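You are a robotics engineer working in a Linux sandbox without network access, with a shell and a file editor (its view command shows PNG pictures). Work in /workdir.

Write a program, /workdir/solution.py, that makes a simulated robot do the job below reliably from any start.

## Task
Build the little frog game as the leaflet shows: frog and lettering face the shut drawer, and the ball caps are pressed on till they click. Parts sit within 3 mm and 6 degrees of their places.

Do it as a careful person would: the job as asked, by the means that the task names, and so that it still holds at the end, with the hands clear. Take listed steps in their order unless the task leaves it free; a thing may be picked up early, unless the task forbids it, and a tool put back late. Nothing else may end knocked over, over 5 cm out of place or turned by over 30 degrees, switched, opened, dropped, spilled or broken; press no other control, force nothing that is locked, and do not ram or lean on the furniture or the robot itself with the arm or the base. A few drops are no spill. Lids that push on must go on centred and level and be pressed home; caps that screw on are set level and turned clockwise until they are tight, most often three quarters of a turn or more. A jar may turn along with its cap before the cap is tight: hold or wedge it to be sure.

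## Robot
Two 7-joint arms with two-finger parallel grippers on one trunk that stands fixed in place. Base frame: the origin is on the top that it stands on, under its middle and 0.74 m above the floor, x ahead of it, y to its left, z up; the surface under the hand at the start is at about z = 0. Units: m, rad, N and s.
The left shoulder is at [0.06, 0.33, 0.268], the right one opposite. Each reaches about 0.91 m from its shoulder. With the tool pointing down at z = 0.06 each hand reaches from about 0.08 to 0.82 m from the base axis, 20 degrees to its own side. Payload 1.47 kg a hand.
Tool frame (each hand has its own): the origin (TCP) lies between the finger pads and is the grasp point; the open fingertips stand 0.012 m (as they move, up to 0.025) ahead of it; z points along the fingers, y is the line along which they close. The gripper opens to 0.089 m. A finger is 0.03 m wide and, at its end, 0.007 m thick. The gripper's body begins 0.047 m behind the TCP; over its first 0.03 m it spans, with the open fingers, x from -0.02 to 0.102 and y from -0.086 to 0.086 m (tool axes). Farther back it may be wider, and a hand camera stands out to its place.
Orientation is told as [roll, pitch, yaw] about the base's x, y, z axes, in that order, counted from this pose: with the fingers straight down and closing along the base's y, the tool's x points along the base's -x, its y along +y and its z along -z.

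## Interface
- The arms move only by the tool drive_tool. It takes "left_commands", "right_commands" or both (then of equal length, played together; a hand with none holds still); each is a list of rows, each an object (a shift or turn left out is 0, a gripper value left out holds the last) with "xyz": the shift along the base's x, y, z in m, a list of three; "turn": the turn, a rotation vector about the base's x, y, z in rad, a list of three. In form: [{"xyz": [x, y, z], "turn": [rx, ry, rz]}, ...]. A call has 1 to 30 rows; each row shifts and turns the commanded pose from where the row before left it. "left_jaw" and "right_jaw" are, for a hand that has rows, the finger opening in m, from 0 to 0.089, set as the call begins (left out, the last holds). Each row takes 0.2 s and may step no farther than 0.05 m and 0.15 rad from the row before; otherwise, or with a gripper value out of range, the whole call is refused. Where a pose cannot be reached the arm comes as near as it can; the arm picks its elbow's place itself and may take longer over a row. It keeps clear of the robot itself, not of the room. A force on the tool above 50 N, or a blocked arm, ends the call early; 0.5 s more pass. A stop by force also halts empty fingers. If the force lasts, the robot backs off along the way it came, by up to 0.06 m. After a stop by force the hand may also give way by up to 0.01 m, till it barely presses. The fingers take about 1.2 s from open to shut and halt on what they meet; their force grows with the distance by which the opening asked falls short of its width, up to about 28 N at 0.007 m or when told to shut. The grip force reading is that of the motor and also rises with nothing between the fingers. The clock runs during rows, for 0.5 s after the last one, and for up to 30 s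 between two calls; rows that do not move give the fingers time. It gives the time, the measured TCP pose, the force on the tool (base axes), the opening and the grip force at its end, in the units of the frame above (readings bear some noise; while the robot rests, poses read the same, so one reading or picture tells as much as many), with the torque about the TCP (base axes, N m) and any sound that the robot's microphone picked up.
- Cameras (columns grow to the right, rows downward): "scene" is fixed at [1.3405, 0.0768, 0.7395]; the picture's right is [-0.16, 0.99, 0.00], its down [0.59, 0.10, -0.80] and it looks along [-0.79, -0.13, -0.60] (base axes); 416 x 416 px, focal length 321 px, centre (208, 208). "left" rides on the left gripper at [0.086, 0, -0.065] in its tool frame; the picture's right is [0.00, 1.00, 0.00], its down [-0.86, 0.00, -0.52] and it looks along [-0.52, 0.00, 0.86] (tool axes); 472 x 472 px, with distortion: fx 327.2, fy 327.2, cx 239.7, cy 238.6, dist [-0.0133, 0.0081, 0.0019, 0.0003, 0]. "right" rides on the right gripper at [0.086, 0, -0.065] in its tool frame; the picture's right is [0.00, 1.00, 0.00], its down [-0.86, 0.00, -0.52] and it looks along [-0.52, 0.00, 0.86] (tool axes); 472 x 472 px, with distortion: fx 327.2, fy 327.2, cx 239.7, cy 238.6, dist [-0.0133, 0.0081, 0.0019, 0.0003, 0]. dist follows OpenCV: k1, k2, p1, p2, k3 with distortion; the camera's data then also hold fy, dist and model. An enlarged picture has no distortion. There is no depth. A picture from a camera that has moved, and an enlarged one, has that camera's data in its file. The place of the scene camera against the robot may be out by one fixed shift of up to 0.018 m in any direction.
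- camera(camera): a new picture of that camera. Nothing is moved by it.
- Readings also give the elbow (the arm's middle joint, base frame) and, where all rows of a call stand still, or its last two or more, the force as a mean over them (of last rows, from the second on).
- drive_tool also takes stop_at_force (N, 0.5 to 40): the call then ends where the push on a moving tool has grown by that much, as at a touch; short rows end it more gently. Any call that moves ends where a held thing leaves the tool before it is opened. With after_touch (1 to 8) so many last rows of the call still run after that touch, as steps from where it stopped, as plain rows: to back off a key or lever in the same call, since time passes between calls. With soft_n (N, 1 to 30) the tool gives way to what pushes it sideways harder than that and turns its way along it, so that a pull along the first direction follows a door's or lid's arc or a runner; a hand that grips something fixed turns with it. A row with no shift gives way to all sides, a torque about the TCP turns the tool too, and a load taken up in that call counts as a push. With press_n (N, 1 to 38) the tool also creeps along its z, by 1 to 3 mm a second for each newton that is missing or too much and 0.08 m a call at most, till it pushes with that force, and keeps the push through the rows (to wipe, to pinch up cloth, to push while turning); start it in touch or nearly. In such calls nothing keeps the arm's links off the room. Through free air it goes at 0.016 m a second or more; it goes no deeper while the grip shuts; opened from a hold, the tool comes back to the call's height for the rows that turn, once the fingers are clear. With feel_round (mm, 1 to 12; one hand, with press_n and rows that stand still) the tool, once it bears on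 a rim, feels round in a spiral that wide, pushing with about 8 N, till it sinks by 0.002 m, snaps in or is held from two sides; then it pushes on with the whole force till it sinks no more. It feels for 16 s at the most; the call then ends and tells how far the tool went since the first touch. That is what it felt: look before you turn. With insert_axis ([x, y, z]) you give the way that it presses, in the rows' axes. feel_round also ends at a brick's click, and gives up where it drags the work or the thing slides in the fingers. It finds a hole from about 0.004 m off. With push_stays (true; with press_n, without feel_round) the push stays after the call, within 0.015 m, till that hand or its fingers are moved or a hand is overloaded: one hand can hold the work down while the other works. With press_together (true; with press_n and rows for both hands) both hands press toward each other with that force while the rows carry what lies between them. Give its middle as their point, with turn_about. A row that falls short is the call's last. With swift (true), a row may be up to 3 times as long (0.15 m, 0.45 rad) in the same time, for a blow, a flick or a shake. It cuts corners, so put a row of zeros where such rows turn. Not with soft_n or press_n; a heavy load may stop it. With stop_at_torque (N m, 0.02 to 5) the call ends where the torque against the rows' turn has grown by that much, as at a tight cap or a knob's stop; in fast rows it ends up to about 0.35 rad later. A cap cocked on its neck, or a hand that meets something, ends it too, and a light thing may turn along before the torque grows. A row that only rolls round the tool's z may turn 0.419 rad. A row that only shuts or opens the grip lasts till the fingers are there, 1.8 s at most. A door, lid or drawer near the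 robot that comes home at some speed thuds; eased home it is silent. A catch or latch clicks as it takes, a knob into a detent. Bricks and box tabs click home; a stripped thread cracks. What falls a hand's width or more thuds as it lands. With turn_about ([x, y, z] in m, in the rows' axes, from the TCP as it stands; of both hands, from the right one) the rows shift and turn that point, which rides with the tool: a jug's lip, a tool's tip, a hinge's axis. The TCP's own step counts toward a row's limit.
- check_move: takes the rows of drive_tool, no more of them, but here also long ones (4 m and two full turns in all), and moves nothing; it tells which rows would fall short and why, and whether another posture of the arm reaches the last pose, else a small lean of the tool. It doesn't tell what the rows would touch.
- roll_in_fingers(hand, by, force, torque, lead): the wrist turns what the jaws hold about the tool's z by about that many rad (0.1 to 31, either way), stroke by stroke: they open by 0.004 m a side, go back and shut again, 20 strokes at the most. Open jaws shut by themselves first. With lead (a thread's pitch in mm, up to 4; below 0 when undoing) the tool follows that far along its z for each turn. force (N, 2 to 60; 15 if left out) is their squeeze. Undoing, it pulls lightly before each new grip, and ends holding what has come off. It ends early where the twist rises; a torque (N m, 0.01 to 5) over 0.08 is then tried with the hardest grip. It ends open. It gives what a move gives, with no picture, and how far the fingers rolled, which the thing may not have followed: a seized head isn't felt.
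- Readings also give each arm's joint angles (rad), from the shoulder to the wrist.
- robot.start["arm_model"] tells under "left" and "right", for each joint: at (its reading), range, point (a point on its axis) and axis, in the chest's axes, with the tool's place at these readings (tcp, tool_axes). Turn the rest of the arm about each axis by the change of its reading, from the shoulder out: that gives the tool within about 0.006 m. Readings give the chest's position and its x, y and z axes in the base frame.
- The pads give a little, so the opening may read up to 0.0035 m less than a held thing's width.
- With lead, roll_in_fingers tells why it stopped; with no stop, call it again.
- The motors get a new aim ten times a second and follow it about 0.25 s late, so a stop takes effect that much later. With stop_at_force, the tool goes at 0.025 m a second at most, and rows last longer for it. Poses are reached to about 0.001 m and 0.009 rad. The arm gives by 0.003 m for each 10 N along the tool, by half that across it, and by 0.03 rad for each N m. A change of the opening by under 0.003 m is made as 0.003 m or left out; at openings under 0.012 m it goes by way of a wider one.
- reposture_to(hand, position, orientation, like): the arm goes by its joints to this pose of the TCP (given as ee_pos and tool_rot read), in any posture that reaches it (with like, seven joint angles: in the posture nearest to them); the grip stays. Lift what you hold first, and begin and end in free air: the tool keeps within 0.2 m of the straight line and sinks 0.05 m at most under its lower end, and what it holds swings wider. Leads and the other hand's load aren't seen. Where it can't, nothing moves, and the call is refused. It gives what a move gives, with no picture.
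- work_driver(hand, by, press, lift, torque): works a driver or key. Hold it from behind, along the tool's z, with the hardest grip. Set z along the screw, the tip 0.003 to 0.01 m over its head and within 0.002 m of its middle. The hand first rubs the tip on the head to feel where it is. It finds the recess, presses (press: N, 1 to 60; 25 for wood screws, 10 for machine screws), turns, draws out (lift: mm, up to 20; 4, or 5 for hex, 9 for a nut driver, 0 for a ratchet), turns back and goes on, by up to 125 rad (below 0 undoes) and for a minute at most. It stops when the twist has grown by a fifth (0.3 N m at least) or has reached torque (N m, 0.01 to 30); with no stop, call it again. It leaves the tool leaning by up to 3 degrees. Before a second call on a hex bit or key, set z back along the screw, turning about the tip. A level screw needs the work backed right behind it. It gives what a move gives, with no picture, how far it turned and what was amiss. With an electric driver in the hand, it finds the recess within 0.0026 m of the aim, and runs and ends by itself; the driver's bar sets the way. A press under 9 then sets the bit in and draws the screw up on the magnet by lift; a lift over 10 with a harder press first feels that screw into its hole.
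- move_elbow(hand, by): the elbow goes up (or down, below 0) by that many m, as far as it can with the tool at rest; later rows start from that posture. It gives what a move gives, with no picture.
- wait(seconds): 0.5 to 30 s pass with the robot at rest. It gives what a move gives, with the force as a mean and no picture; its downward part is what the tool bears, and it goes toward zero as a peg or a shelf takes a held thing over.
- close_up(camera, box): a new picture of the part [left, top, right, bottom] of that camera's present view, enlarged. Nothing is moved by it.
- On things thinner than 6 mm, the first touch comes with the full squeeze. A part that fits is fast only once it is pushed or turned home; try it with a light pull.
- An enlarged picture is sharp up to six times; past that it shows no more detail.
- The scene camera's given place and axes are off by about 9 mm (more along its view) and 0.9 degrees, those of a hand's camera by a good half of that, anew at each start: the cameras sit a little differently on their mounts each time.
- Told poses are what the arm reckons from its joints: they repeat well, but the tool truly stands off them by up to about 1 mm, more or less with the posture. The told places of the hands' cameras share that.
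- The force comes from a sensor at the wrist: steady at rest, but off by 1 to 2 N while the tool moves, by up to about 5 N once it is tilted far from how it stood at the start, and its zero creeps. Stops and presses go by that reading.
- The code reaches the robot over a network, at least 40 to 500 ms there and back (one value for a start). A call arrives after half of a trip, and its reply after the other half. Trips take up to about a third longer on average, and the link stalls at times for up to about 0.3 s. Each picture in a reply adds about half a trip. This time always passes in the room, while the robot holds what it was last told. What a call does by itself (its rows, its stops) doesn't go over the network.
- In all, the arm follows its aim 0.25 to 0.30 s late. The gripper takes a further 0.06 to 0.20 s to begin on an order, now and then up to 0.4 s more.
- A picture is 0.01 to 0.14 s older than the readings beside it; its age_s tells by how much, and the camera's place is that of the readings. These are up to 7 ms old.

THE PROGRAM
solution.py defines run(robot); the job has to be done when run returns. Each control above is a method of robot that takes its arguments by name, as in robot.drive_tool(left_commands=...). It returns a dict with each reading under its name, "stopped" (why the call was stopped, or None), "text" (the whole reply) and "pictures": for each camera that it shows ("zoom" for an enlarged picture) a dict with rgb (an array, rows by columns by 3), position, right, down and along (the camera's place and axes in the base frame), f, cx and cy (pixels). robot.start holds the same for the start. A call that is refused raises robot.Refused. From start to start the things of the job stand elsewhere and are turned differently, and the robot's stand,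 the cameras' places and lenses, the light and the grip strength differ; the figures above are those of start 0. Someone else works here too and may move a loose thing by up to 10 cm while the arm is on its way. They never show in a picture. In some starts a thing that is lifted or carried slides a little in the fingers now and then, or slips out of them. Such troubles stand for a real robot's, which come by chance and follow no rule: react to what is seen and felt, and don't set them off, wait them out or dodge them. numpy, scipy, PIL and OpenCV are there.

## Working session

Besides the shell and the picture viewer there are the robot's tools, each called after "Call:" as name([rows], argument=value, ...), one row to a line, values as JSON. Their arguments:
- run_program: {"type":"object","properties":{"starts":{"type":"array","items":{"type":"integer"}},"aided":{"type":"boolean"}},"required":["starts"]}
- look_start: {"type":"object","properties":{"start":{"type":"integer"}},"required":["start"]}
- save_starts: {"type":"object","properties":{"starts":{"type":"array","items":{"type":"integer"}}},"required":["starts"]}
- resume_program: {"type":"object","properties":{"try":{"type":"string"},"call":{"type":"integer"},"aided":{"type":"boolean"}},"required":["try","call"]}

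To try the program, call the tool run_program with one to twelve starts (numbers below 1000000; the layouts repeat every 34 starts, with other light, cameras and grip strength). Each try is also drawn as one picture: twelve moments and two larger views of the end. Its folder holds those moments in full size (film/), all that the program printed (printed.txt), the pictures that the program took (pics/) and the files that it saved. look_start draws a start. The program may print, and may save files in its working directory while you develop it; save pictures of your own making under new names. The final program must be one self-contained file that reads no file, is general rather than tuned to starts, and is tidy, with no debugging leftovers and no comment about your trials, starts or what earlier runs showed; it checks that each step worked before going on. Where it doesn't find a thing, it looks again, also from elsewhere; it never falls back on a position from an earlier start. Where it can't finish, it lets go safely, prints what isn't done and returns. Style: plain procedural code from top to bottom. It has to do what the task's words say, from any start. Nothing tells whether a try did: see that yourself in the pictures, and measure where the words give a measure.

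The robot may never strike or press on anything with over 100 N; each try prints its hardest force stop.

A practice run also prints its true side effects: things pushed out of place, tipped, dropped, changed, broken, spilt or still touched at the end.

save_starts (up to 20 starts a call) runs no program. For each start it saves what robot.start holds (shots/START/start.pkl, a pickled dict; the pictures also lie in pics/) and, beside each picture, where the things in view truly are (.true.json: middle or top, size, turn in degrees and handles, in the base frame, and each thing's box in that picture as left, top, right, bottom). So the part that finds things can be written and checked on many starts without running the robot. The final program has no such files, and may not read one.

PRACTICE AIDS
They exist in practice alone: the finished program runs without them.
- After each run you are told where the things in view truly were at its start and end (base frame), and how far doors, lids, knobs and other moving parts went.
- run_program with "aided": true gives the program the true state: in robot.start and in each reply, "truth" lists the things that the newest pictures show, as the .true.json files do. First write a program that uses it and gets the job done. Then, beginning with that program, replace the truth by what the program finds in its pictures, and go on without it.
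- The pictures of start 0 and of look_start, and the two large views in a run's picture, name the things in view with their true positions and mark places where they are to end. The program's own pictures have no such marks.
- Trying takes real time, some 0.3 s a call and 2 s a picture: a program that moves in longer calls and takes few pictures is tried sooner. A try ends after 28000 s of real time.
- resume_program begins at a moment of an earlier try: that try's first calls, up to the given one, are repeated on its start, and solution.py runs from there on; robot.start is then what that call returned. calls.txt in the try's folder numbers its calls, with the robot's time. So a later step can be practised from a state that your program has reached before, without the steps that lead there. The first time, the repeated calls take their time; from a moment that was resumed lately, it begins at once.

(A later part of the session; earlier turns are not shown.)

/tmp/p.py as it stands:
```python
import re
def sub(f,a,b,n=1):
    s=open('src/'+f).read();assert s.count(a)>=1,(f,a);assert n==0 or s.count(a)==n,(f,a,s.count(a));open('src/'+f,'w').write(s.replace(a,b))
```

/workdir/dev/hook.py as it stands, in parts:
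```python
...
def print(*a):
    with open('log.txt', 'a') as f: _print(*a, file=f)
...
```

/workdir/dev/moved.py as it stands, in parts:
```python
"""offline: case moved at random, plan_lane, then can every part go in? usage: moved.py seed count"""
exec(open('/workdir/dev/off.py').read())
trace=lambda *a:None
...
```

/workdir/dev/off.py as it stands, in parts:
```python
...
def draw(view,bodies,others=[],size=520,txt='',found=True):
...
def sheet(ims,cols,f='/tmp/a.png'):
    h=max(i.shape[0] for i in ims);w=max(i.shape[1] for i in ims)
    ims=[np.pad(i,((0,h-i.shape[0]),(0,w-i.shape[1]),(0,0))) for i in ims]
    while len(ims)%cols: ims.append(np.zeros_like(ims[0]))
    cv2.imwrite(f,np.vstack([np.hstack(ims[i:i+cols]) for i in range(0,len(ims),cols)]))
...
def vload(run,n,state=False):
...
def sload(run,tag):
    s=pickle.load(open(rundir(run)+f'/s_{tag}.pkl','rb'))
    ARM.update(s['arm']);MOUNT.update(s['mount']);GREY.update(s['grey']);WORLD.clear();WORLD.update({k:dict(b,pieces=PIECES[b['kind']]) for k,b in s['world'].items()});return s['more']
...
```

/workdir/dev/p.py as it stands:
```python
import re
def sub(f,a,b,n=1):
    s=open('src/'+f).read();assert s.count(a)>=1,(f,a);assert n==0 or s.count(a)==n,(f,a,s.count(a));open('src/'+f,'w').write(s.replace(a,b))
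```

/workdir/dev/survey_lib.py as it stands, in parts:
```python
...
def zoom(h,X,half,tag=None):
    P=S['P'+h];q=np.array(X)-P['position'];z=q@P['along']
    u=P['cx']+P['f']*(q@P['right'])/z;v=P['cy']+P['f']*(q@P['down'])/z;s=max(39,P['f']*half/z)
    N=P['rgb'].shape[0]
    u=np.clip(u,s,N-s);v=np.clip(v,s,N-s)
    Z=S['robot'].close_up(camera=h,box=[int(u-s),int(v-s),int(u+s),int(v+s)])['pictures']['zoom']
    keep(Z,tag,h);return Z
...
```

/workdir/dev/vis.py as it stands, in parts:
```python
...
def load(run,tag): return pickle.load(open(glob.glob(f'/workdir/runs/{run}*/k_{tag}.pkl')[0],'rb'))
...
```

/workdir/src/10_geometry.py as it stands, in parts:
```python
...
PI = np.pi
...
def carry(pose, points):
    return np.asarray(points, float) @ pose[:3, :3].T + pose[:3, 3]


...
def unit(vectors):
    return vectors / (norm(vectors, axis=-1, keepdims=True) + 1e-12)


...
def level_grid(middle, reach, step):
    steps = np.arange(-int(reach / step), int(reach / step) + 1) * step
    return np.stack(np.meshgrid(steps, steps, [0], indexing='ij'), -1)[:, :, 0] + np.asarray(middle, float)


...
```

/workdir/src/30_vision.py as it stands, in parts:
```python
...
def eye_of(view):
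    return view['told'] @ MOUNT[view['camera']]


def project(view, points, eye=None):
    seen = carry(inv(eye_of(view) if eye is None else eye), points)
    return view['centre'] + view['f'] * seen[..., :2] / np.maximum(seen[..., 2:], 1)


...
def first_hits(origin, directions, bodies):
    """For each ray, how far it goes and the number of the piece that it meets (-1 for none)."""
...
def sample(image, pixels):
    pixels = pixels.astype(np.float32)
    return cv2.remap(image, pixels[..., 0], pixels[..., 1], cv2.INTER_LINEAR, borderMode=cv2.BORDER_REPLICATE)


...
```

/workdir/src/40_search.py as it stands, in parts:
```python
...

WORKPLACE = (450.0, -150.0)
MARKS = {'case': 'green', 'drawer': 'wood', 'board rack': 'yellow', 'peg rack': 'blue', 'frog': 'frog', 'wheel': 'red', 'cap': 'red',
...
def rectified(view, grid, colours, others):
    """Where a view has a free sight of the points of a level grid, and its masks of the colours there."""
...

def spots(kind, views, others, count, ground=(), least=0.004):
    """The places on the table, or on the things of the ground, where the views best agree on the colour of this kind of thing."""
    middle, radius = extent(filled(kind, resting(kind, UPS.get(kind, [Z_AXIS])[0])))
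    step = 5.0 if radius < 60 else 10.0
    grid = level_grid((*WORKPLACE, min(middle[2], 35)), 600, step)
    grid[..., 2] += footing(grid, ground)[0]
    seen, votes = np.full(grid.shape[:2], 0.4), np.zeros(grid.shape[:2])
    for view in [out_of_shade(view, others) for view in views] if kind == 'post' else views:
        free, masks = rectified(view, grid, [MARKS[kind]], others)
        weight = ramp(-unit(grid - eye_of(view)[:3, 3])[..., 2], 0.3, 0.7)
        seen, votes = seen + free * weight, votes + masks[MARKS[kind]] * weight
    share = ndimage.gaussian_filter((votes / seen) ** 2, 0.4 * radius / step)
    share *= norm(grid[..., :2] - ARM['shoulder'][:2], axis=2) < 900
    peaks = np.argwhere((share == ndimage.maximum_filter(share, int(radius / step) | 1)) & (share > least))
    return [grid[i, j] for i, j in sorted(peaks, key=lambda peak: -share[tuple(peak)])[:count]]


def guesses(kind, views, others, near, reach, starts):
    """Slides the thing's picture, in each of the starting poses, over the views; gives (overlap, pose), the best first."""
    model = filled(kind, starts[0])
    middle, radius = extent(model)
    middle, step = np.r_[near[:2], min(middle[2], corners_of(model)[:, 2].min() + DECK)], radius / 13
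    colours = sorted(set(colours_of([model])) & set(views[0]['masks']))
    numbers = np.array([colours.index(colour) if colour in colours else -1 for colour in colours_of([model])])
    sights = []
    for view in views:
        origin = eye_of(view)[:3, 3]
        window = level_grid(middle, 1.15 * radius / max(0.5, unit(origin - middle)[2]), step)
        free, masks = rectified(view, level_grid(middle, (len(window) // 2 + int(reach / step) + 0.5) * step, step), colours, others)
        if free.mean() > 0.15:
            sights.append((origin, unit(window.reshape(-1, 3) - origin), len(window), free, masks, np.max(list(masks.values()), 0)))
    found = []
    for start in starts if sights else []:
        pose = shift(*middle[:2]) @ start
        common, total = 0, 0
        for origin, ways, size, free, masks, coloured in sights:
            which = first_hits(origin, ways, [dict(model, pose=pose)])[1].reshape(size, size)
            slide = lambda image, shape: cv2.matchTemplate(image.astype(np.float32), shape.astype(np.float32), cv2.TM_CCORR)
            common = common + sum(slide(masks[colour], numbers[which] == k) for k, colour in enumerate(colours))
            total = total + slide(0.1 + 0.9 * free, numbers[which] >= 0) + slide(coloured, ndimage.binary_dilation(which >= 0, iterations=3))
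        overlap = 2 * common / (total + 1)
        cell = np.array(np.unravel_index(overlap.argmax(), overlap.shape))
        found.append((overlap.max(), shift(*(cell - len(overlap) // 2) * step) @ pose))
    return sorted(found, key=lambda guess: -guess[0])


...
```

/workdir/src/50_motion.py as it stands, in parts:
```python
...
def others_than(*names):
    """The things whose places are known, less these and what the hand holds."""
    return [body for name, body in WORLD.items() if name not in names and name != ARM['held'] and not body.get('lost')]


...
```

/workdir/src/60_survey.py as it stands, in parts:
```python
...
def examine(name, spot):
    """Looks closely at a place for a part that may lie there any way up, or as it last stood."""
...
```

Call:
run_program(starts=[460,461,462,463,464,465,466,467], aided=true)

```text
start 460: the program ran to its end; ended at 235 s after 109 calls; force stops 0; side effects: none; picture: runs/048_start460/film.png
truly, at the start (base frame, m): game case middle [0.48, 0.002, 0.089], turned 143.0 degrees; back board middle [0.138, 0.074, 0.07], turned 135.0 degrees; side board middle [0.173, 0.11, 0.053], turned 135.0 degrees; side board middle [0.209, 0.145, 0.053], turned 135.0 degrees; frog middle [0.526, -0.281, 0.033], turned 123.0 degrees; mill post middle [0.368, 0.163, 0.03], turned 135.0 degrees; bridge middle [0.283, 0.247, 0.033], turned -135.0 degrees; mill post middle [0.332, 0.198, 0.03], turned 135.0 degrees; bridge middle [0.23, 0.301, 0.033], turned -135.0 degrees; mill wheel middle [0.398, -0.225, 0.015], turned 180.0 degrees; score drawer middle [0.709, -0.195, 0.019], turned 136.0 degrees; ball cap middle [0.642, -0.463, 0.013], turned 161.0 degrees; ball cap middle [0.502, -0.361, 0.013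], turned -142.0 degrees; leaflet middle [0.412, -0.518, 0.133], turned 129.0 degrees
truly, at the end (base frame, m): game case middle [0.48, 0.002, 0.089], turned 143.0 degrees; back board middle [0.138, 0.074, 0.07], turned 135.0 degrees; side board middle [0.173, 0.11, 0.053], turned 135.0 degrees; side board middle [0.209, 0.145, 0.053], turned 135.0 degrees; frog middle [0.526, -0.281, 0.033], turned 123.0 degrees; mill post middle [0.414, -0.022, 0.064], turned -109.0 degrees; bridge middle [0.283, 0.247, 0.033], turned -135.0 degrees; mill post middle [0.462, 0.094, 0.033], turned 139.0 degrees; bridge middle [0.23, 0.301, 0.033], turned -135.0 degrees; mill wheel middle [0.398, -0.225, 0.015], turned 180.0 degrees; score drawer middle [0.709, -0.195, 0.019], turned 136.0 degrees; ball cap middle [0.642, -0.463, 0.013], turned 161.0 degrees; ball cap middle [0.502, -0.361, 0.013], turned -142.0 degrees

start 461: the program ran to its end; ended at 409 s after 161 calls; force stops 0; side effects: none; picture: runs/048_start461/film.png
truly, at the start (base frame, m): game case middle [0.419, -0.145, 0.089], turned 48.0 degrees; back board middle [0.138, 0.004, 0.07], turned 135.0 degrees; side board middle [0.173, 0.039, 0.053], turned 135.0 degrees; side board middle [0.209, 0.074, 0.053], turned 135.0 degrees; frog middle [0.583, -0.444, 0.033], turned -148.0 degrees; mill post middle [0.368, 0.092, 0.03], turned 135.0 degrees; bridge middle [0.283, 0.177, 0.033], turned -135.0 degrees; mill post middle [0.332, 0.127, 0.03], turned 135.0 degrees; bridge middle [0.23, 0.23, 0.033], turned -135.0 degrees; mill wheel middle [0.689, -0.5, 0.015], turned -50.0 degrees; score drawer middle [0.792, -0.362, 0.019], turned 148.0 degrees; ball cap middle [0.625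, -0.216, 0.013], turned 76.0 degrees; ball cap middle [0.547, -0.321, 0.013], turned 140.0 degrees; leaflet middle [0.352, -0.55, 0.133], turned 139.0 degrees
truly, at the end (base frame, m): game case middle [0.419, -0.145, 0.089], turned 48.0 degrees; back board middle [0.138, 0.004, 0.07], turned 135.0 degrees; side board middle [0.173, 0.039, 0.053], turned 135.0 degrees; side board middle [0.209, 0.074, 0.053], turned 135.0 degrees; frog middle [0.583, -0.444, 0.033], turned -148.0 degrees; mill post middle [0.327, 0.053, 0.006], turned 116.0 degrees; bridge middle [0.283, 0.177, 0.033], turned -135.0 degrees; mill post middle [0.418, -0.044, 0.064], turned 138.0 degrees; bridge middle [0.23, 0.23, 0.033], turned -135.0 degrees; mill wheel middle [0.689, -0.5, 0.015], turned -50.0 degrees; score drawer middle [0.792, -0.362, 0.019], turned 148.0 degrees; ball cap middle [0.625, -0.216, 0.013], turned 76.0 degrees; ball cap middle [0.547, -0.321, 0.013], turned 140.0 degrees

start 462: the program ran to its end; ended at 332 s after 159 calls; force stops 0; side effects: none; picture: runs/048_start462/film.png
truly, at the start (base frame, m): game case middle [0.541, -0.058, 0.089], turned -41.0 degrees; back board middle [0.138, 0.074, 0.07], turned 135.0 degrees; side board middle [0.173, 0.11, 0.053], turned 135.0 degrees; side board middle [0.209, 0.145, 0.053], turned 135.0 degrees; frog middle [0.337, -0.176, 0.033], turned -127.0 degrees; mill post middle [0.368, 0.163, 0.03], turned 135.0 degrees; bridge middle [0.283, 0.247, 0.033], turned -135.0 degrees; mill post middle [0.332, 0.198, 0.03], turned 135.0 degrees; bridge middle [0.23, 0.301, 0.033], turned -135.0 degrees; mill wheel middle [0.433, -0.294, 0.015], turned -107.0 degrees; score drawer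 middle [0.754, -0.324, 0.019], turned -131.0 degrees; ball cap middle [0.513, -0.313, 0.013], turned 106.0 degrees; ball cap middle [0.572, -0.397, 0.013], turned -57.0 degrees; leaflet middle [0.389, -0.504, 0.133], turned 126.0 degrees
truly, at the end (base frame, m): game case middle [0.541, -0.058, 0.089], turned -41.0 degrees; back board middle [0.138, 0.074, 0.07], turned 135.0 degrees; side board middle [0.173, 0.11, 0.053], turned 135.0 degrees; side board middle [0.209, 0.145, 0.053], turned 135.0 degrees; frog middle [0.337, -0.176, 0.033], turned -127.0 degrees; mill post middle [0.349, 0.178, 0.022], turned 39.0 degrees; bridge middle [0.283, 0.247, 0.033], turned -135.0 degrees; mill post middle [0.492, 0.105, 0.006], turned 108.0 degrees; bridge middle [0.23, 0.301, 0.033], turned -135.0 degrees; mill wheel middle [0.433, -0.294, 0.015], turned -107.0 degrees; score drawer middle [0.754, -0.324, 0.019], turned -131.0 degrees; ball cap middle [0.513, -0.313, 0.013], turned 106.0 degrees; ball cap middle [0.572, -0.397, 0.013], turned -57.0 degrees

start 463: the program ran to its end; ended at 244 s after 101 calls; force stops 0; side effects: none; picture: runs/048_start463/film.png
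truly, at the start (base frame, m): game case middle [0.362, -0.084, 0.089], turned 136.0 degrees; back board middle [0.138, 0.074, 0.07], turned 135.0 degrees; side board middle [0.173, 0.11, 0.053], turned 135.0 degrees; side board middle [0.209, 0.145, 0.053], turned 135.0 degrees; frog middle [0.466, 0.08, 0.033], turned 177.0 degrees; mill post middle [0.368, 0.163, 0.03], turned 135.0 degrees; bridge middle [0.283, 0.247, 0.033], turned -135.0 degrees; mill post middle [0.332, 0.198, 0.03], turned 135.0 degrees; bridge middle [0.23, 0.301, 0.033], turned -135.0 degrees; mill wheel middle [0.487, -0.326, 0.015], turned 32.0 degrees; score drawer middle [0.683, -0.174, 0.019], turned -42.0 degrees; ball cap middle [0.655, -0.448, 0.013], turned -97.0 degrees; ball cap middle [0.693, -0.398, 0.013], turned -173.0 degrees; leaflet middle [0.434, -0.521, 0.133], turned 139.0 degrees
truly, at the end (base frame, m): game case middle [0.362, -0.084, 0.089], turned 136.0 degrees; back board middle [0.138, 0.074, 0.07], turned 135.0 degrees; side board middle [0.173, 0.11, 0.053], turned 135.0 degrees; side board middle [0.209, 0.145, 0.053], turned 135.0 degrees; frog middle [0.466, 0.08, 0.033], turned 177.0 degrees; mill post middle [0.317, 0.103, 0.006], turned 48.0 degrees; bridge middle [0.283, 0.247, 0.033], turned -135.0 degrees; mill post middle [0.287, 0.025, 0.009], turned 135.0 degrees; bridge middle [0.23, 0.301, 0.033], turned -135.0 degrees; mill wheel middle [0.487, -0.326, 0.015], turned 32.0 degrees; score drawer middle [0.683, -0.174, 0.019], turned -42.0 degrees; ball cap middle [0.655, -0.448, 0.013], turned -97.0 degrees; ball cap middle [0.693, -0.398, 0.013], turned -173.0 degrees

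start 464: the program ran to its end; ended at 162 s after 77 calls; force stops 0; side effects: none; picture: runs/048_start464/film.png
truly, at the start (base frame, m): game case middle [0.408, -0.129, 0.089], turned -150.0 degrees; back board middle [0.138, 0.004, 0.07], turned 135.0 degrees; side board middle [0.173, 0.039, 0.053], turned 135.0 degrees; side board middle [0.209, 0.074, 0.053], turned 135.0 degrees; frog middle [0.528, -0.408, 0.033], turned 176.0 degrees; mill post middle [0.368, 0.092, 0.03], turned 135.0 degrees; bridge middle [0.283, 0.177, 0.033], turned -135.0 degrees; mill post middle [0.332, 0.127, 0.03], turned 135.0 degrees; bridge middle [0.23, 0.23, 0.033], turned -135.0 degrees; mill wheel middle [0.622, -0.066, 0.015], turned 28.0 degrees; score drawer middle [0.724, -0.295, 0.019], turned 143.0 degrees; ball cap middle [0.624, -0.529, 0.013], turned 131.0 degrees; ball cap middle [0.636, -0.464, 0.013], turned 73.0 degrees; leaflet middle [0.395, -0.536, 0.133], turned 135.0 degrees
truly, at the end (base frame, m): game case middle [0.408, -0.129, 0.089], turned -150.0 degrees; back board middle [0.138, 0.004, 0.07], turned 135.0 degrees; side board middle [0.173, 0.039, 0.053], turned 135.0 degrees; side board middle [0.209, 0.074, 0.053], turned 135.0 degrees; frog middle [0.528, -0.408, 0.033], turned 176.0 degrees; mill post middle [0.43, -0.045, 0.034], turned 142.0 degrees; bridge middle [0.283, 0.177, 0.033], turned -135.0 degrees; mill post middle [0.374, -0.006, 0.025], turned 98.0 degrees; bridge middle [0.23, 0.23, 0.033], turned -135.0 degrees; mill wheel middle [0.622, -0.066, 0.015], turned 28.0 degrees; score drawer middle [0.724, -0.295, 0.019], turned 143.0 degrees; ball cap middle [0.624, -0.529, 0.013], turned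 131.0 degrees; ball cap middle [0.636, -0.464, 0.013], turned 73.0 degrees

start 465: the program ran to its end; ended at 376 s after 166 calls; force stops 0; side effects: none; picture: runs/048_start465/film.png
truly, at the start (base frame, m): game case middle [0.446, -0.055, 0.089], turned -117.0 degrees; back board middle [0.138, 0.074, 0.07], turned 135.0 degrees; side board middle [0.173, 0.11, 0.053], turned 135.0 degrees; side board middle [0.209, 0.145, 0.053], turned 135.0 degrees; frog middle [0.724, -0.494, 0.033], turned -92.0 degrees; mill post middle [0.368, 0.163, 0.03], turned 135.0 degrees; bridge middle [0.283, 0.247, 0.033], turned -135.0 degrees; mill post middle [0.332, 0.198, 0.03], turned 135.0 degrees; bridge middle [0.23, 0.301, 0.033], turned -135.0 degrees; mill wheel middle [0.594, -0.391, 0.015], turned 157.0 degrees; score drawer middle [0.696, -0.209, 0.019], turned 135.0 degrees; ball cap middle [0.546, -0.322, 0.013], turned 50.0 degrees; ball cap middle [0.747, -0.386, 0.013], turned -8.0 degrees; leaflet middle [0.377, -0.498, 0.133], turned 124.0 degrees
truly, at the end (base frame, m):

start 466: the program ran to its end; ended at 187 s after 81 calls; force stops 0; side effects: none; picture: runs/048_start466/film.png
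truly, at the start (base frame, m): game case middle [0.398, -0.127, 0.089], turned 123.0 degrees; back board middle [0.138, 0.004, 0.07], turned 135.0 degrees; side board middle [0.173, 0.039, 0.053], turned 135.0 degrees; side board middle [0.209, 0.074, 0.053], turned 135.0 degrees; frog middle [0.529, -0.359, 0.033], turned -2.0 degrees; mill post middle [0.368, 0.092, 0.03], turned 135.0 degrees; bridge middle [0.283, 0.177, 0.033], turned -135.0 degrees; mill post middle [0.332, 0.127, 0.03], turned 135.0 degrees; bridge middle [0.23, 0.23, 0.033], turned -135.0 degrees; mill wheel middle [0.273, -0.328, 0.015], turned 27.0 degrees; score drawer middle [0.685, -0.259, 0.019], turned -40.0 degrees; ball cap middle [0.596, -0.467, 0.013], turned -125.0 degrees; ball cap middle [0.694, -0.457, 0.013], turned 45.0 degrees; leaflet middle [0.457, -0.603, 0.133], turned 138.0 degrees
truly, at the end (base frame, m): game case middle [0.398, -0.127, 0.089], turned 123.0 degrees; back board middle [0.138, 0.004, 0.07], turned 135.0 degrees; side board middle [0.173, 0.039, 0.053], turned 135.0 degrees; side board middle [0.209, 0.074, 0.053], turned 135.0 degrees; frog middle [0.529, -0.359, 0.033], turned -2.0 degrees; mill post middle [0.283, 0.089, 0.006], turned 135.0 degrees; bridge middle [0.283, 0.177, 0.033], turned -135.0 degrees; mill post middle [0.363, -0.061, 0.033], turned -153.0 degrees; bridge middle [0.23, 0.23, 0.033], turned -135.0 degrees; mill wheel middle [0.273, -0.328, 0.015], turned 27.0 degrees; score drawer middle [0.685, -0.259, 0.019], turned -40.0 degrees; ball cap middle [0.596, -0.467, 0.013], turned -125.0 degrees; ball cap middle [0.694, -0.457, 0.013], turned 45.0 degrees

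start 467: the program ran to its end; ended at 401 s after 158 calls; force stops 0; side effects: none; picture: runs/048_start467/film.png
truly, at the start (base frame, m): game case middle [0.377, -0.131, 0.089], turned 140.0 degrees; back board middle [0.138, 0.004, 0.07], turned 135.0 degrees; side board middle [0.173, 0.039, 0.053], turned 135.0 degrees; side board middle [0.209, 0.074, 0.053], turned 135.0 degrees; frog middle [0.47, -0.319, 0.033], turned -27.0 degrees; mill post middle [0.368, 0.092, 0.03], turned 135.0 degrees; bridge middle [0.283, 0.177, 0.033], turned -135.0 degrees; mill post middle [0.332, 0.127, 0.03], turned 135.0 degrees; bridge middle [0.23, 0.23, 0.033], turned -135.0 degrees; mill wheel middle [0.621, -0.547, 0.015], turned 112.0 degrees; score drawer middle [0.71, -0.27, 0.019], turned 32.0 degrees; ball cap middle [0.503, -0.453, 0.013], turned -37.0 degrees; ball cap middle [0.52, -0.53, 0.013], turned -59.0 degrees; leaflet middle [0.352, -0.583, 0.133], turned 135.0 degrees
truly, at the end (base frame, m): game case middle [0.377, -0.131, 0.089], turned 140.0 degrees; back board middle [0.138, 0.004, 0.07], turned 135.0 degrees; side board middle [0.173, 0.039, 0.053], turned 135.0 degrees; side board middle [0.209, 0.074, 0.053], turned 135.0 degrees; frog middle [0.47, -0.319, 0.033], turned -27.0 degrees; mill post middle [0.37, -0.042, 0.033], turned 52.0 degrees; bridge middle [0.283, 0.177, 0.033], turned -135.0 degrees; mill post middle [0.327, -0.087, 0.033], turned -128.0 degrees; bridge middle [0.23, 0.23, 0.033], turned -135.0 degrees; mill wheel middle [0.621, -0.547, 0.015], turned 112.0 degrees; score drawer middle [0.71, -0.27, 0.019], turned 32.0 degrees; ball cap middle [0.503, -0.453, 0.013], turned -37.0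 degrees; ball cap middle [0.52, -0.53, 0.013], turned -59.0 degrees
```

```bash
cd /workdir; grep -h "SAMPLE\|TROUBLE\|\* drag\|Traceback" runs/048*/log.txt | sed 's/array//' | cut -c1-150
```

```text
  * SAMPLE 16 20 (([413., -18.,  64.]), 30.0, 90) 0.86 0.83 0.71
  * TROUBLE the post 1 slipped from the fingers
  * SAMPLE 25 29 (([484.,  61.,  83.]), 179.0, 0) 0.84 0.81 0.68
  * SAMPLE 33 37 (([462.,  94.,  33.]), 139.0, 17) 0.0 0.0 472.49
  * TROUBLE misfit
  * SAMPLE 16 20 (([443., -52.,  83.]), 163.0, 0) 0.86 0.81 2.24
  * SAMPLE 24 28 (([365., -72.,  67.]), -57.0, 90) 0.85 0.81 3.76
  * SAMPLE 32 36 (([336.,  27.,   6.]), 175.0, 90) 0.7 0.82 3.27
  * SAMPLE 40 44 (([327.,  53.,   6.]), 116.0, 90) 0.55 0.42 15.23
  * TROUBLE misfit
  * SAMPLE 48 52 (([418., -44.,  64.]), 138.0, 90) 0.76 0.77 4.02
  * TROUBLE misfit
  * SAMPLE 16 20 (([481.,  23.,  83.]), 79.0, 0) 0.88 0.88 1.95
  * SAMPLE 24 28 (([391.,  63.,   6.]), -105.0, 90) 0.84 0.84 1.75
  * SAMPLE 32 36 (([415., 137.,   6.]), -165.0, 90) 0.77 0.78 0.95
  * SAMPLE 40 44 (([349., 178.,  22.]), 39.0, 90) 0.83 0.79 4.1
  * TROUBLE misfit
  * SAMPLE 48 52 (([492., 105.,   6.]), 108.0, 90) 0.74 0.75 5.05
  * TROUBLE misfit
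  * SAMPLE 16 20 (([317., 103.,   6.]), 48.0, 90) 0.44 0.37 30.05
  * TROUBLE misfit
  * SAMPLE 24 28 (([416., -42.,  63.]), -44.0, 80) 0.77 0.82 2.88
  * SAMPLE 32 36 (([287.,  25.,   9.]), 135.0, 90) 0.22 0.16 40.97
  * TROUBLE misfit
  * SAMPLE 16 20 (([430., -45.,  34.]), 142.0, 170) 0.0 0.0 433.39
  * TROUBLE misfit
  * SAMPLE 24 28 (([374.,  -6.,  25.]), 98.0, 0) 0.66 0.6 4.68
  * TROUBLE misfit
  * SAMPLE 16 20 (([441.,  31.,  64.]), -160.0, 90) 0.85 0.84 3.17
  * SAMPLE 24 28 (([307.,  54.,   9.]), -13.0, 90) 0.7 0.68 2.51
  * TROUBLE there is no way to move the post 1
  * SAMPLE 33 37 (([307.,  54.,   9.]), -13.0, 90) 0.69 0.67 2.57
  * SAMPLE 48 52 (([307.,  54.,   9.]), -13.0, 90) 0.69 0.68 2.79
  * TROUBLE not in view
  * SAMPLE 16 20 (([283.,  89.,   6.]), 135.0, 90) 0.47 0.37 22.54
  * TROUBLE misfit
  * SAMPLE 24 28 (([363., -61.,  33.]), -153.0, 8) 0.0 0.0 369.39
  * TROUBLE misfit
  * SAMPLE 16 20 (([357., -62.,  64.]), 68.0, 90) 0.86 0.85 2.98
  * SAMPLE 24 28 (([360., -24.,  67.]), -13.0, 90) 0.68 0.59 16.39
  * TROUBLE misfit
  * SAMPLE 32 36 (([391., -33.,  64.]), 130.0, 90) 0.85 0.81 2.03
  * SAMPLE 40 44 (([351.,  83.,  22.]), 11.0, 90) 0.83 0.84 2.16
  * SAMPLE 48 52 (([370., -42.,  33.]), 52.0, 180) 0.0 0.0 373.67
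  * TROUBLE misfit
```

```bash
cd /workdir; export OMP_NUM_THREADS=1 OPENBLAS_NUM_THREADS=1; cat > dev/posttest.py <<'E'
"""offline: examine() on the saved fallen-post samples. usage: posttest.py part(0/1/a) [draw]"""
exec(open('/workdir/dev/off.py').read())
trace=lambda *a:None
S=[('47.450','again157',dict(name='post 2',spot=np.array([355.,40,6]),truth=(np.array([323,18,6.]),),first=44))]
for f in sorted(glob.glob('/workdir/runs/048*/s_post*.pkl')):
    m=pickle.load(open(f,'rb'))['more']
    if m['truth'][0][2]!=33 and m['truth'][0][2]!=34: S.append(('48.'+f.split('start')[1][:3],f.split('s_')[-1][:-4],m))
sel=sys.argv[1];ims=[]
for k,(run,tag,m) in enumerate(S):
    if sel in'01' and k%2!=int(sel) or sel not in'01a' and str(k) not in sel.split(','): continue
    sload(run,tag);vs=[vload(run,n) for n in range(m['first'],m['first']+4)];vs=vs[:1+[v['camera'] for v in vs].index('scene')]
    close_views=lambda *a:vs
    t=time.time();b=examine(m['name'],m['spot']);err=norm(carry(b['pose'],(0,0,15))-m['truth'][0])
    print(k,run,tag,m['truth'][0],'merit %.2f score %.2f overlap %.2f err %.1f'%(b['merit'],b['score'],b['overlap'],err),'MISS' if err>6 else '','%.1fs'%(time.time()-t),flush=True)
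    if len(sys.argv)>2: ims+=[draw(v,[b],others_than(m['name']),size=330,txt=str(k),found=False) for v in (vs[:-1]+vs)[:3]]
if ims: sheet(ims,6 if len(ims)>6 else 3)
E
(python dev/posttest.py 0 > /tmp/p0.txt 2>&1 &); python dev/posttest.py 1 > /tmp/p1.txt 2>&1; sleep 8; sort -n /tmp/p0.txt /tmp/p1.txt
```

```text
0 47.450 again157 [323.  18.   6.] merit 0.48 score 0.37 overlap 0.65 err 12.8 MISS 2.0s
1 48.460 post16 [413. -18.  64.] merit 0.86 score 0.82 overlap 0.90 err 0.5  2.8s
2 48.460 post25 [484.  61.  83.] merit 0.84 score 0.81 overlap 0.87 err 0.7  2.9s
3 48.461 post16 [443. -52.  83.] merit 0.86 score 0.81 overlap 0.91 err 2.3  3.0s
4 48.461 post24 [365. -72.  67.] merit 0.86 score 0.81 overlap 0.90 err 2.1  2.5s
5 48.461 post32 [336.  27.   6.] merit 0.70 score 0.82 overlap 0.58 err 3.1  2.8s
6 48.461 post40 [327.  53.   6.] merit 0.55 score 0.43 overlap 0.68 err 12.8 MISS 2.8s
7 48.461 post48 [418. -44.  64.] merit 0.75 score 0.76 overlap 0.74 err 2.4  3.0s
8 48.462 post16 [481.  23.  83.] merit 0.88 score 0.88 overlap 0.89 err 2.0  2.6s
9 48.462 post24 [391.  63.   6.] merit 0.84 score 0.84 overlap 0.84 err 1.8  2.8s
10 48.462 post32 [415. 137.   6.] merit 0.77 score 0.78 overlap 0.76 err 1.0  2.7s
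11 48.462 post40 [349. 178.  22.] merit 0.83 score 0.78 overlap 0.88 err 1.9  2.8s
12 48.462 post48 [492. 105.   6.] merit 0.75 score 0.76 overlap 0.73 err 2.5  1.9s
13 48.463 post16 [317. 103.   6.] merit 0.43 score 0.35 overlap 0.52 err 32.8 MISS 2.0s
14 48.463 post24 [416. -42.  63.] merit 0.77 score 0.81 overlap 0.72 err 0.9  2.8s
15 48.463 post32 [287.  25.   9.] merit 0.13 score 0.41 overlap 0.26 err 29.2 MISS 2.0s
16 48.464 post24 [374.  -6.  25.] merit 0.65 score 0.59 overlap 0.72 err 4.7  1.9s
17 48.465 post16 [441.  31.  64.] merit 0.85 score 0.84 overlap 0.87 err 2.0  2.7s
18 48.465 post24 [307.  54.   9.] merit 0.70 score 0.69 overlap 0.72 err 2.2  2.9s
19 48.465 post33 [307.  54.   9.] merit 0.69 score 0.67 overlap 0.71 err 2.4  2.8s
20 48.465 post48 [307.  54.   9.] merit 0.69 score 0.67 overlap 0.71 err 2.6  2.9s
21 48.466 post16 [283.  89.   6.] merit 0.47 score 0.38 overlap 0.57 err 23.4 MISS 2.9s
22 48.467 post16 [357. -62.  64.] merit 0.86 score 0.85 overlap 0.88 err 2.2  2.9s
23 48.467 post24 [360. -24.  67.] merit 0.68 score 0.59 overlap 0.76 err 16.9 MISS 2.9s
24 48.467 post32 [391. -33.  64.] merit 0.85 score 0.80 overlap 0.89 err 2.2  2.9s
25 48.467 post40 [351.  83.  22.] merit 0.83 score 0.84 overlap 0.83 err 2.1  2.5s
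```

```bash
cd /workdir; export OMP_NUM_THREADS=1 OPENBLAS_NUM_THREADS=1; python dev/posttest.py 6,13,15,16,21,23 d >/dev/null
```

```text
(no output)
```

View /tmp/a.png

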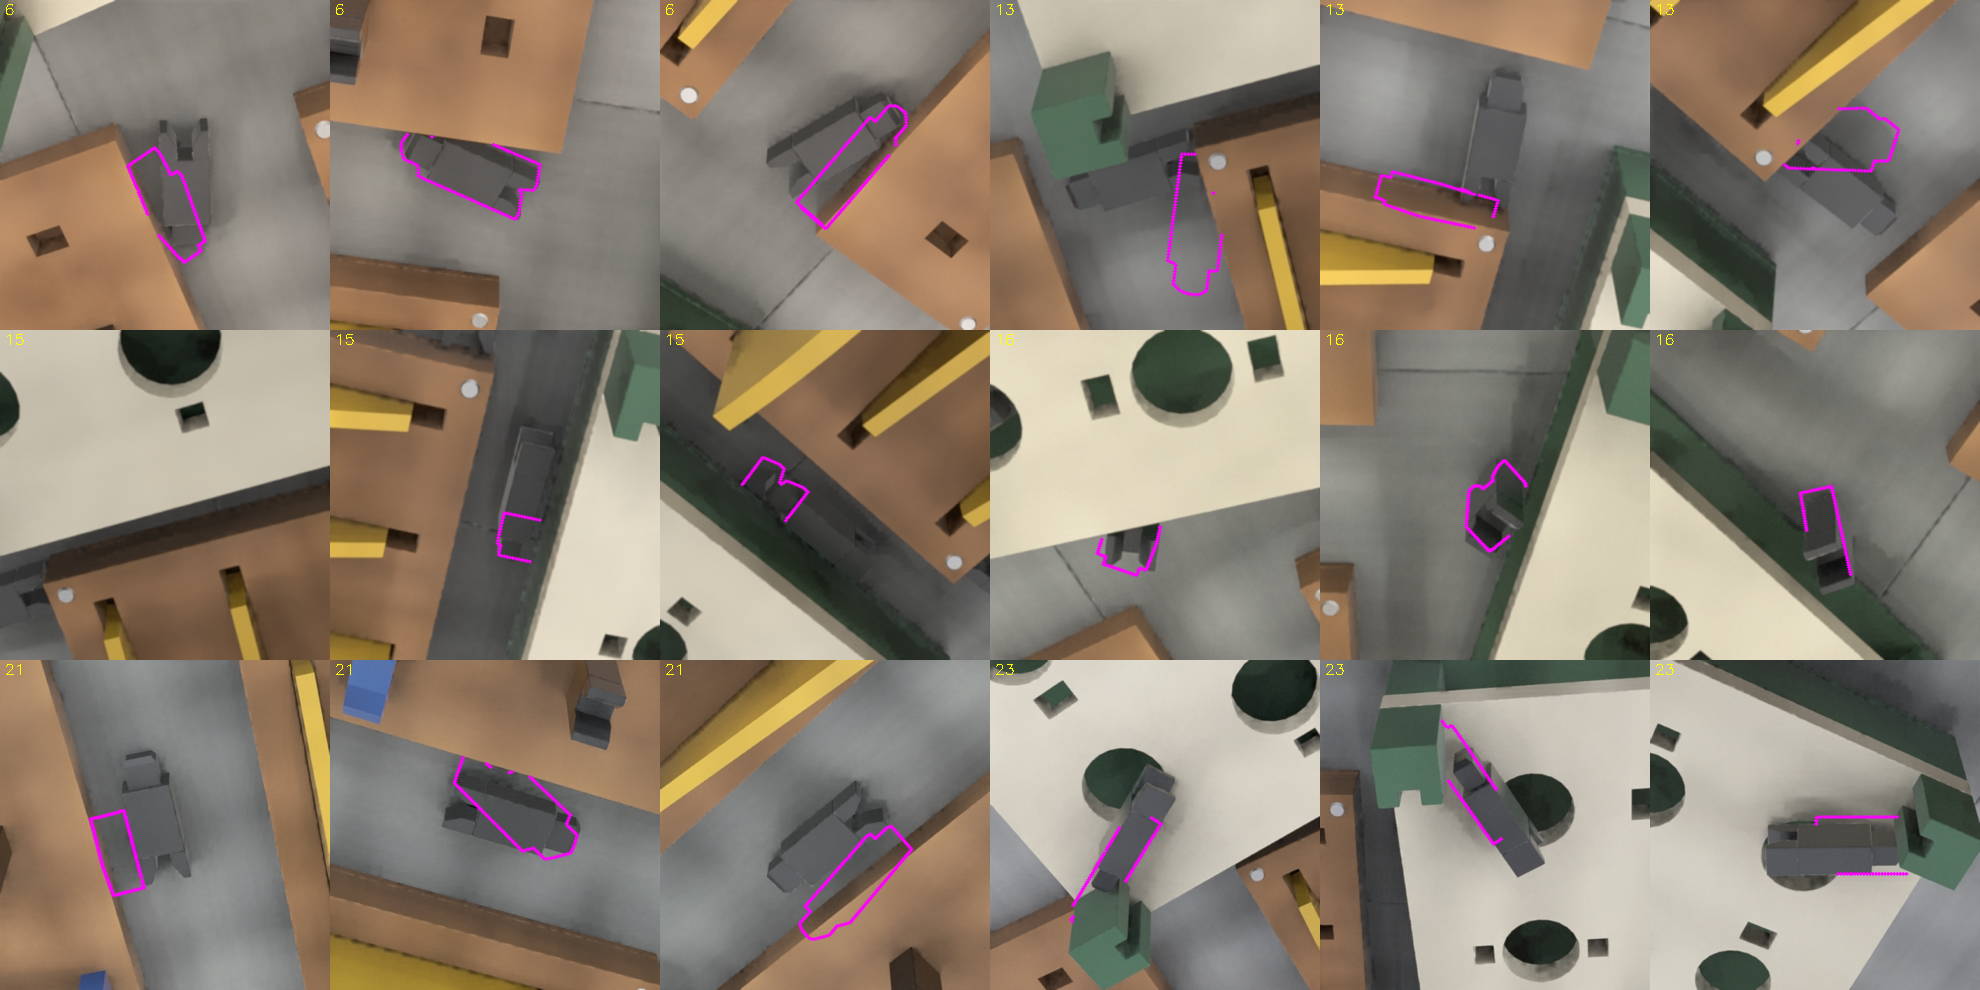

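```bash
cd /workdir; export OMP_NUM_THREADS=1 OPENBLAS_NUM_THREADS=1; sed -n '/^def level_grid/,/^def /p' src/*.py; python - <<'E'
exec(open('dev/p.py').read())
sub('40_search.py', '''def spots(kind,''', '''def edge_runs(image, blur):
    """The directions of the edges in an image, as complex numbers of twice their angle: so it is all one which side is the darker."""
    slopes = np.gradient(image.astype(np.float32))
    return ndimage.gaussian_filter((slopes[0] + 1j * slopes[1]) ** 2, blur)


def sharp_edges(view, grid, others):
    """The sharp edges that a view shows on a level grid and that the known things don't account for. Shadows have none."""
    fine = ndimage.zoom(grid, (5 - 4 / len(grid),) * 2 + (1,), order=1)
    light, origin = sample(np.log(view['rgb'].mean(2) + 4), project(view, fine)), eye_of(view)[:3, 3]
    runs = edge_runs(ndimage.gaussian_filter(light, 0.7) - ndimage.gaussian_filter(light, 3), 1.5)
    which = first_hits(origin, unit(fine.reshape(-1, 3) - origin), others + view['screens'])[1].reshape(light.shape)
    known = ndimage.maximum_filter(which, 7) != ndimage.minimum_filter(which, 7)
    return ndimage.gaussian_filter(runs / (abs(runs) + EPS ** 2) * ~known, 3)[::5, ::5]


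def spots(kind,''')
sub('40_search.py', '''        free, masks = rectified(view, level_grid(middle, (len(window) // 2 + int(reach / step) + 0.5) * step, step), colours, others)
        if free.mean() > 0.15:
            sights.append((origin, unit(window.reshape(-1, 3) - origin), len(window), free, masks, np.max(list(masks.values()), 0)))
''', '''        grid = level_grid(middle, (len(window) // 2 + int(reach / step) + 0.5) * step, step)
        free, masks = rectified(view, grid, colours, others)
        edges = sharp_edges(view, grid, others) if kind == 'post' else None
        if free.mean() > 0.15:
            sights.append((origin, unit(window.reshape(-1, 3) - origin), len(window), free, masks, np.max(list(masks.values()), 0), edges))
''')
sub('40_search.py', '''        common, total = 0, 0
        for origin, ways, size, free, masks, coloured in sights:''', '''        common, total, along, length = 0, 0, 0, 0
        for origin, ways, size, free, masks, coloured, edges in sights:''')
sub('40_search.py', '''        overlap = 2 * common / (total + 1)
''', '''            if kind == 'post':
                rim = edge_runs(ndimage.gaussian_filter(1.0 * (which >= 0), 0.5), 0)
                along = along + slide(edges.real, rim.real) + slide(edges.imag, rim.imag)
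                length = length + slide(0.4 + 0.6 * free, abs(rim))
        overlap = 2 * common / (total + 1)
        if kind == 'post':
            overlap = WA * overlap + WB * along / length
''')
sub('40_search.py', '''WORKPLACE = ''', '''EPS, WA, WB = 0.004, 0.4, 1.2
WORKPLACE = ''')
E
cat > /tmp/pt.sh <<'E'
cd /workdir; export OMP_NUM_THREADS=1 OPENBLAS_NUM_THREADS=1
python dev/posttest.py 0 > /tmp/p0.txt 2>&1 &
python dev/posttest.py 1 > /tmp/p1.txt 2>&1; wait; sort -n /tmp/p0.txt /tmp/p1.txt | cut -d' ' -f1,4- | sed 's/\[.*\]//'
E
bash /tmp/pt.sh
```

```text
def level_grid(middle, reach, step):
    steps = np.arange(-int(reach / step), int(reach / step) + 1) * step
    return np.stack(np.meshgrid(steps, steps, [0], indexing='ij'), -1)[:, :, 0] + np.asarray(middle, float)


def solid(colour, points):
 = WA * overlap + WB * along / length
/workdir/src/40_search.py:138: value encountered in divide
0  merit 0.42 score 0.37 overlap 0.53 err 12.8 MISS 3.3s
1  merit 1.03 score 0.82 overlap 1.23 err 0.5  3.8s
2  merit 1.03 score 0.81 overlap 1.25 err 0.7  3.8s
3  merit 1.01 score 0.81 overlap 1.21 err 2.3  3.7s
4  merit 1.01 score 0.81 overlap 1.21 err 2.1  3.9s
5  merit 0.88 score 0.82 overlap 0.93 err 3.1  3.8s
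6  merit 0.77 score 0.65 overlap 0.90 err 2.5  4.5s
7  merit 0.99 score 0.77 overlap 1.21 err 2.4  3.9s
8  merit 0.98 score 0.88 overlap 1.08 err 2.0  3.4s
9  merit 0.93 score 0.84 overlap 1.02 err 1.8  3.7s
10  merit 0.90 score 0.78 overlap 1.02 err 1.0  3.9s
11  merit 0.89 score 0.78 overlap 1.01 err 1.9  3.9s
12  merit 0.81 score 0.76 overlap 0.86 err 2.8  2.7s
13  merit 0.78 score 0.73 overlap 0.84 err 1.2  3.3s
14  merit 0.94 score 0.81 overlap 1.06 err 0.9  3.5s
15  merit 0.41 score 0.00 overlap 0.82 err 24.8 MISS 2.7s
16  merit 0.78 score 0.63 overlap 0.93 err 4.2  3.0s
17  merit 1.04 score 0.84 overlap 1.25 err 2.0  3.6s
18  merit 0.80 score 0.69 overlap 0.91 err 2.2  4.2s
19  merit 0.78 score 0.67 overlap 0.89 err 2.4  4.5s
20  merit 0.80 score 0.67 overlap 0.92 err 2.6  4.4s
21  merit 0.83 score 0.69 overlap 0.98 err 0.8  4.5s
22  merit 1.02 score 0.85 overlap 1.18 err 2.2  3.6s
23  merit 0.91 score 0.73 overlap 1.09 err 2.7  4.0s
24  merit 0.95 score 0.80 overlap 1.10 err 2.2  3.9s
25  merit 0.94 score 0.84 overlap 1.04 err 2.1  3.6s
```

```bash
cd /workdir; export OMP_NUM_THREADS=1 OPENBLAS_NUM_THREADS=1; cat > /tmp/e.py <<'E'
exec(open('/workdir/dev/off.py').read())
trace=lambda *a:None
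ims=[]
_se=sharp_edges
def sharp_edges(view,grid,others):
    e=_se(view,grid,others);hsv=np.dstack([(np.angle(e)/2/PI%1*180),np.full(e.shape,255),np.clip(abs(e)*400,0,255)]).astype(np.uint8)
    ims.append(cv2.resize(cv2.cvtColor(hsv,cv2.COLOR_HSV2BGR),(360,360),interpolation=cv2.INTER_NEAREST))
    ims.append(cv2.resize(np.clip(sample(view['rgb'],project(view,ndimage.zoom(grid,(5,5,1),order=1)))*1.6,0,255)[:,:,::-1].astype(np.uint8),(360,360)));return e
_g=guesses
def guesses(*a):
    g=_g(*a)
    for o,p in g[:14]: print('%.2f'%o,carry(p,(0,0,15)),p[:3,2],p[2,:3])
    return g
for run,tag,name,spot,first in (('47.450','again157','post 2',[355.,40,6],44),('48.463','post32','post 2',None,33)):
    m=sload(run,tag);spot=m['spot'] if spot is None else np.array(spot)
    vs=[vload(run,n) for n in range(first,first+4)];close_views=lambda *a:vs
    b=examine(name,spot);print(spot,b['merit'])
sheet(ims,4)
E
python /tmp/e.py
```

```text
0.61 [342.43  16.95  25.  ] [ 0. -0. -1.] [ 0.  0. -1.]
0.61 [342.43  16.95  25.  ] [-0.  0. -1.] [ 0.  0. -1.]
0.57 [342.43  16.95  25.  ] [0. 0. 1.] [0. 0. 1.]
0.57 [342.43  16.95  25.  ] [0. 0. 1.] [0. 0. 1.]
0.57 [346.62  16.95  25.  ] [-0. -0. -1.] [ 0.  0. -1.]
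0.57 [346.62  16.95  25.  ] [ 0.  0. -1.] [ 0.  0. -1.]
0.57 [339.45  15.42  24.04] [ 0.35  0.61 -0.71] [ 0.    0.71 -0.71]
0.57 [348.71  19.05  25.  ] [0. 0. 1.] [0. 0. 1.]
0.57 [348.71  19.05  25.  ] [0. 0. 1.] [0. 0. 1.]
0.56 [348.71  16.95  25.  ] [0. 0. 1.] [0. 0. 1.]
0.56 [348.71  16.95  25.  ] [0. 0. 1.] [0. 0. 1.]
0.56 [346.62  16.95  25.  ] [ 0. -0. -1.] [ 0.  0. -1.]
0.56 [346.62  16.95  25.  ] [-0.  0. -1.] [ 0.  0. -1.]
0.54 [346.62  16.95  25.  ] [-0. -0. -1.] [ 0.  0. -1.]
[355.  40.   6.] 0.42187615514647026
0.84 [302.6    6.47  10.61] [-0.71 -0.71  0.  ] [0.71 0.71 0.  ]
0.82 [300.64   4.51   6.  ] [-0.71 -0.71  0.  ] [1. 0. 0.]
0.82 [300.64   4.51   6.  ] [-0.71 -0.71  0.  ] [1. 0. 0.]
0.75 [298.69   2.55  10.61] [0.71 0.71 0.  ] [ 0.71 -0.71  0.  ]
0.75 [297.92   8.74  23.09] [-0.41 -0.71 -0.58] [ 0.58  0.58 -0.58]
0.75 [301.53  12.33  24.04] [-0.35 -0.61 -0.71] [ 0.    0.71 -0.71]
0.74 [300.64   6.6    9.  ] [-0.71 -0.71  0.  ] [0. 1. 0.]
0.74 [300.64   6.6    9.  ] [-0.71 -0.71  0.  ] [0. 1. 0.]
0.71 [300.64   4.51   6.  ] [0.71 0.71 0.  ] [1. 0. 0.]
0.71 [300.64   4.51   6.  ] [0.71 0.71 0.  ] [1. 0. 0.]
0.70 [295.47   6.85  23.09] [-0.41 -0.71 -0.58] [ 0.58 -0.58 -0.58]
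0.70 [300.64   6.6    9.  ] [0.71 0.71 0.  ] [0. 1. 0.]
0.70 [300.64   6.6    9.  ] [0.71 0.71 0.  ] [0. 1. 0.]
0.69 [299.76  11.36  20.51] [0.35 0.61 0.71] [0.   0.71 0.71]
[277.59  27.56   6.  ] 0.41026425/workdir/src/40_search.py:138: RuntimeWarning: invalid value encountered in divide
  overlap = WA * overlap + WB * along / length
```

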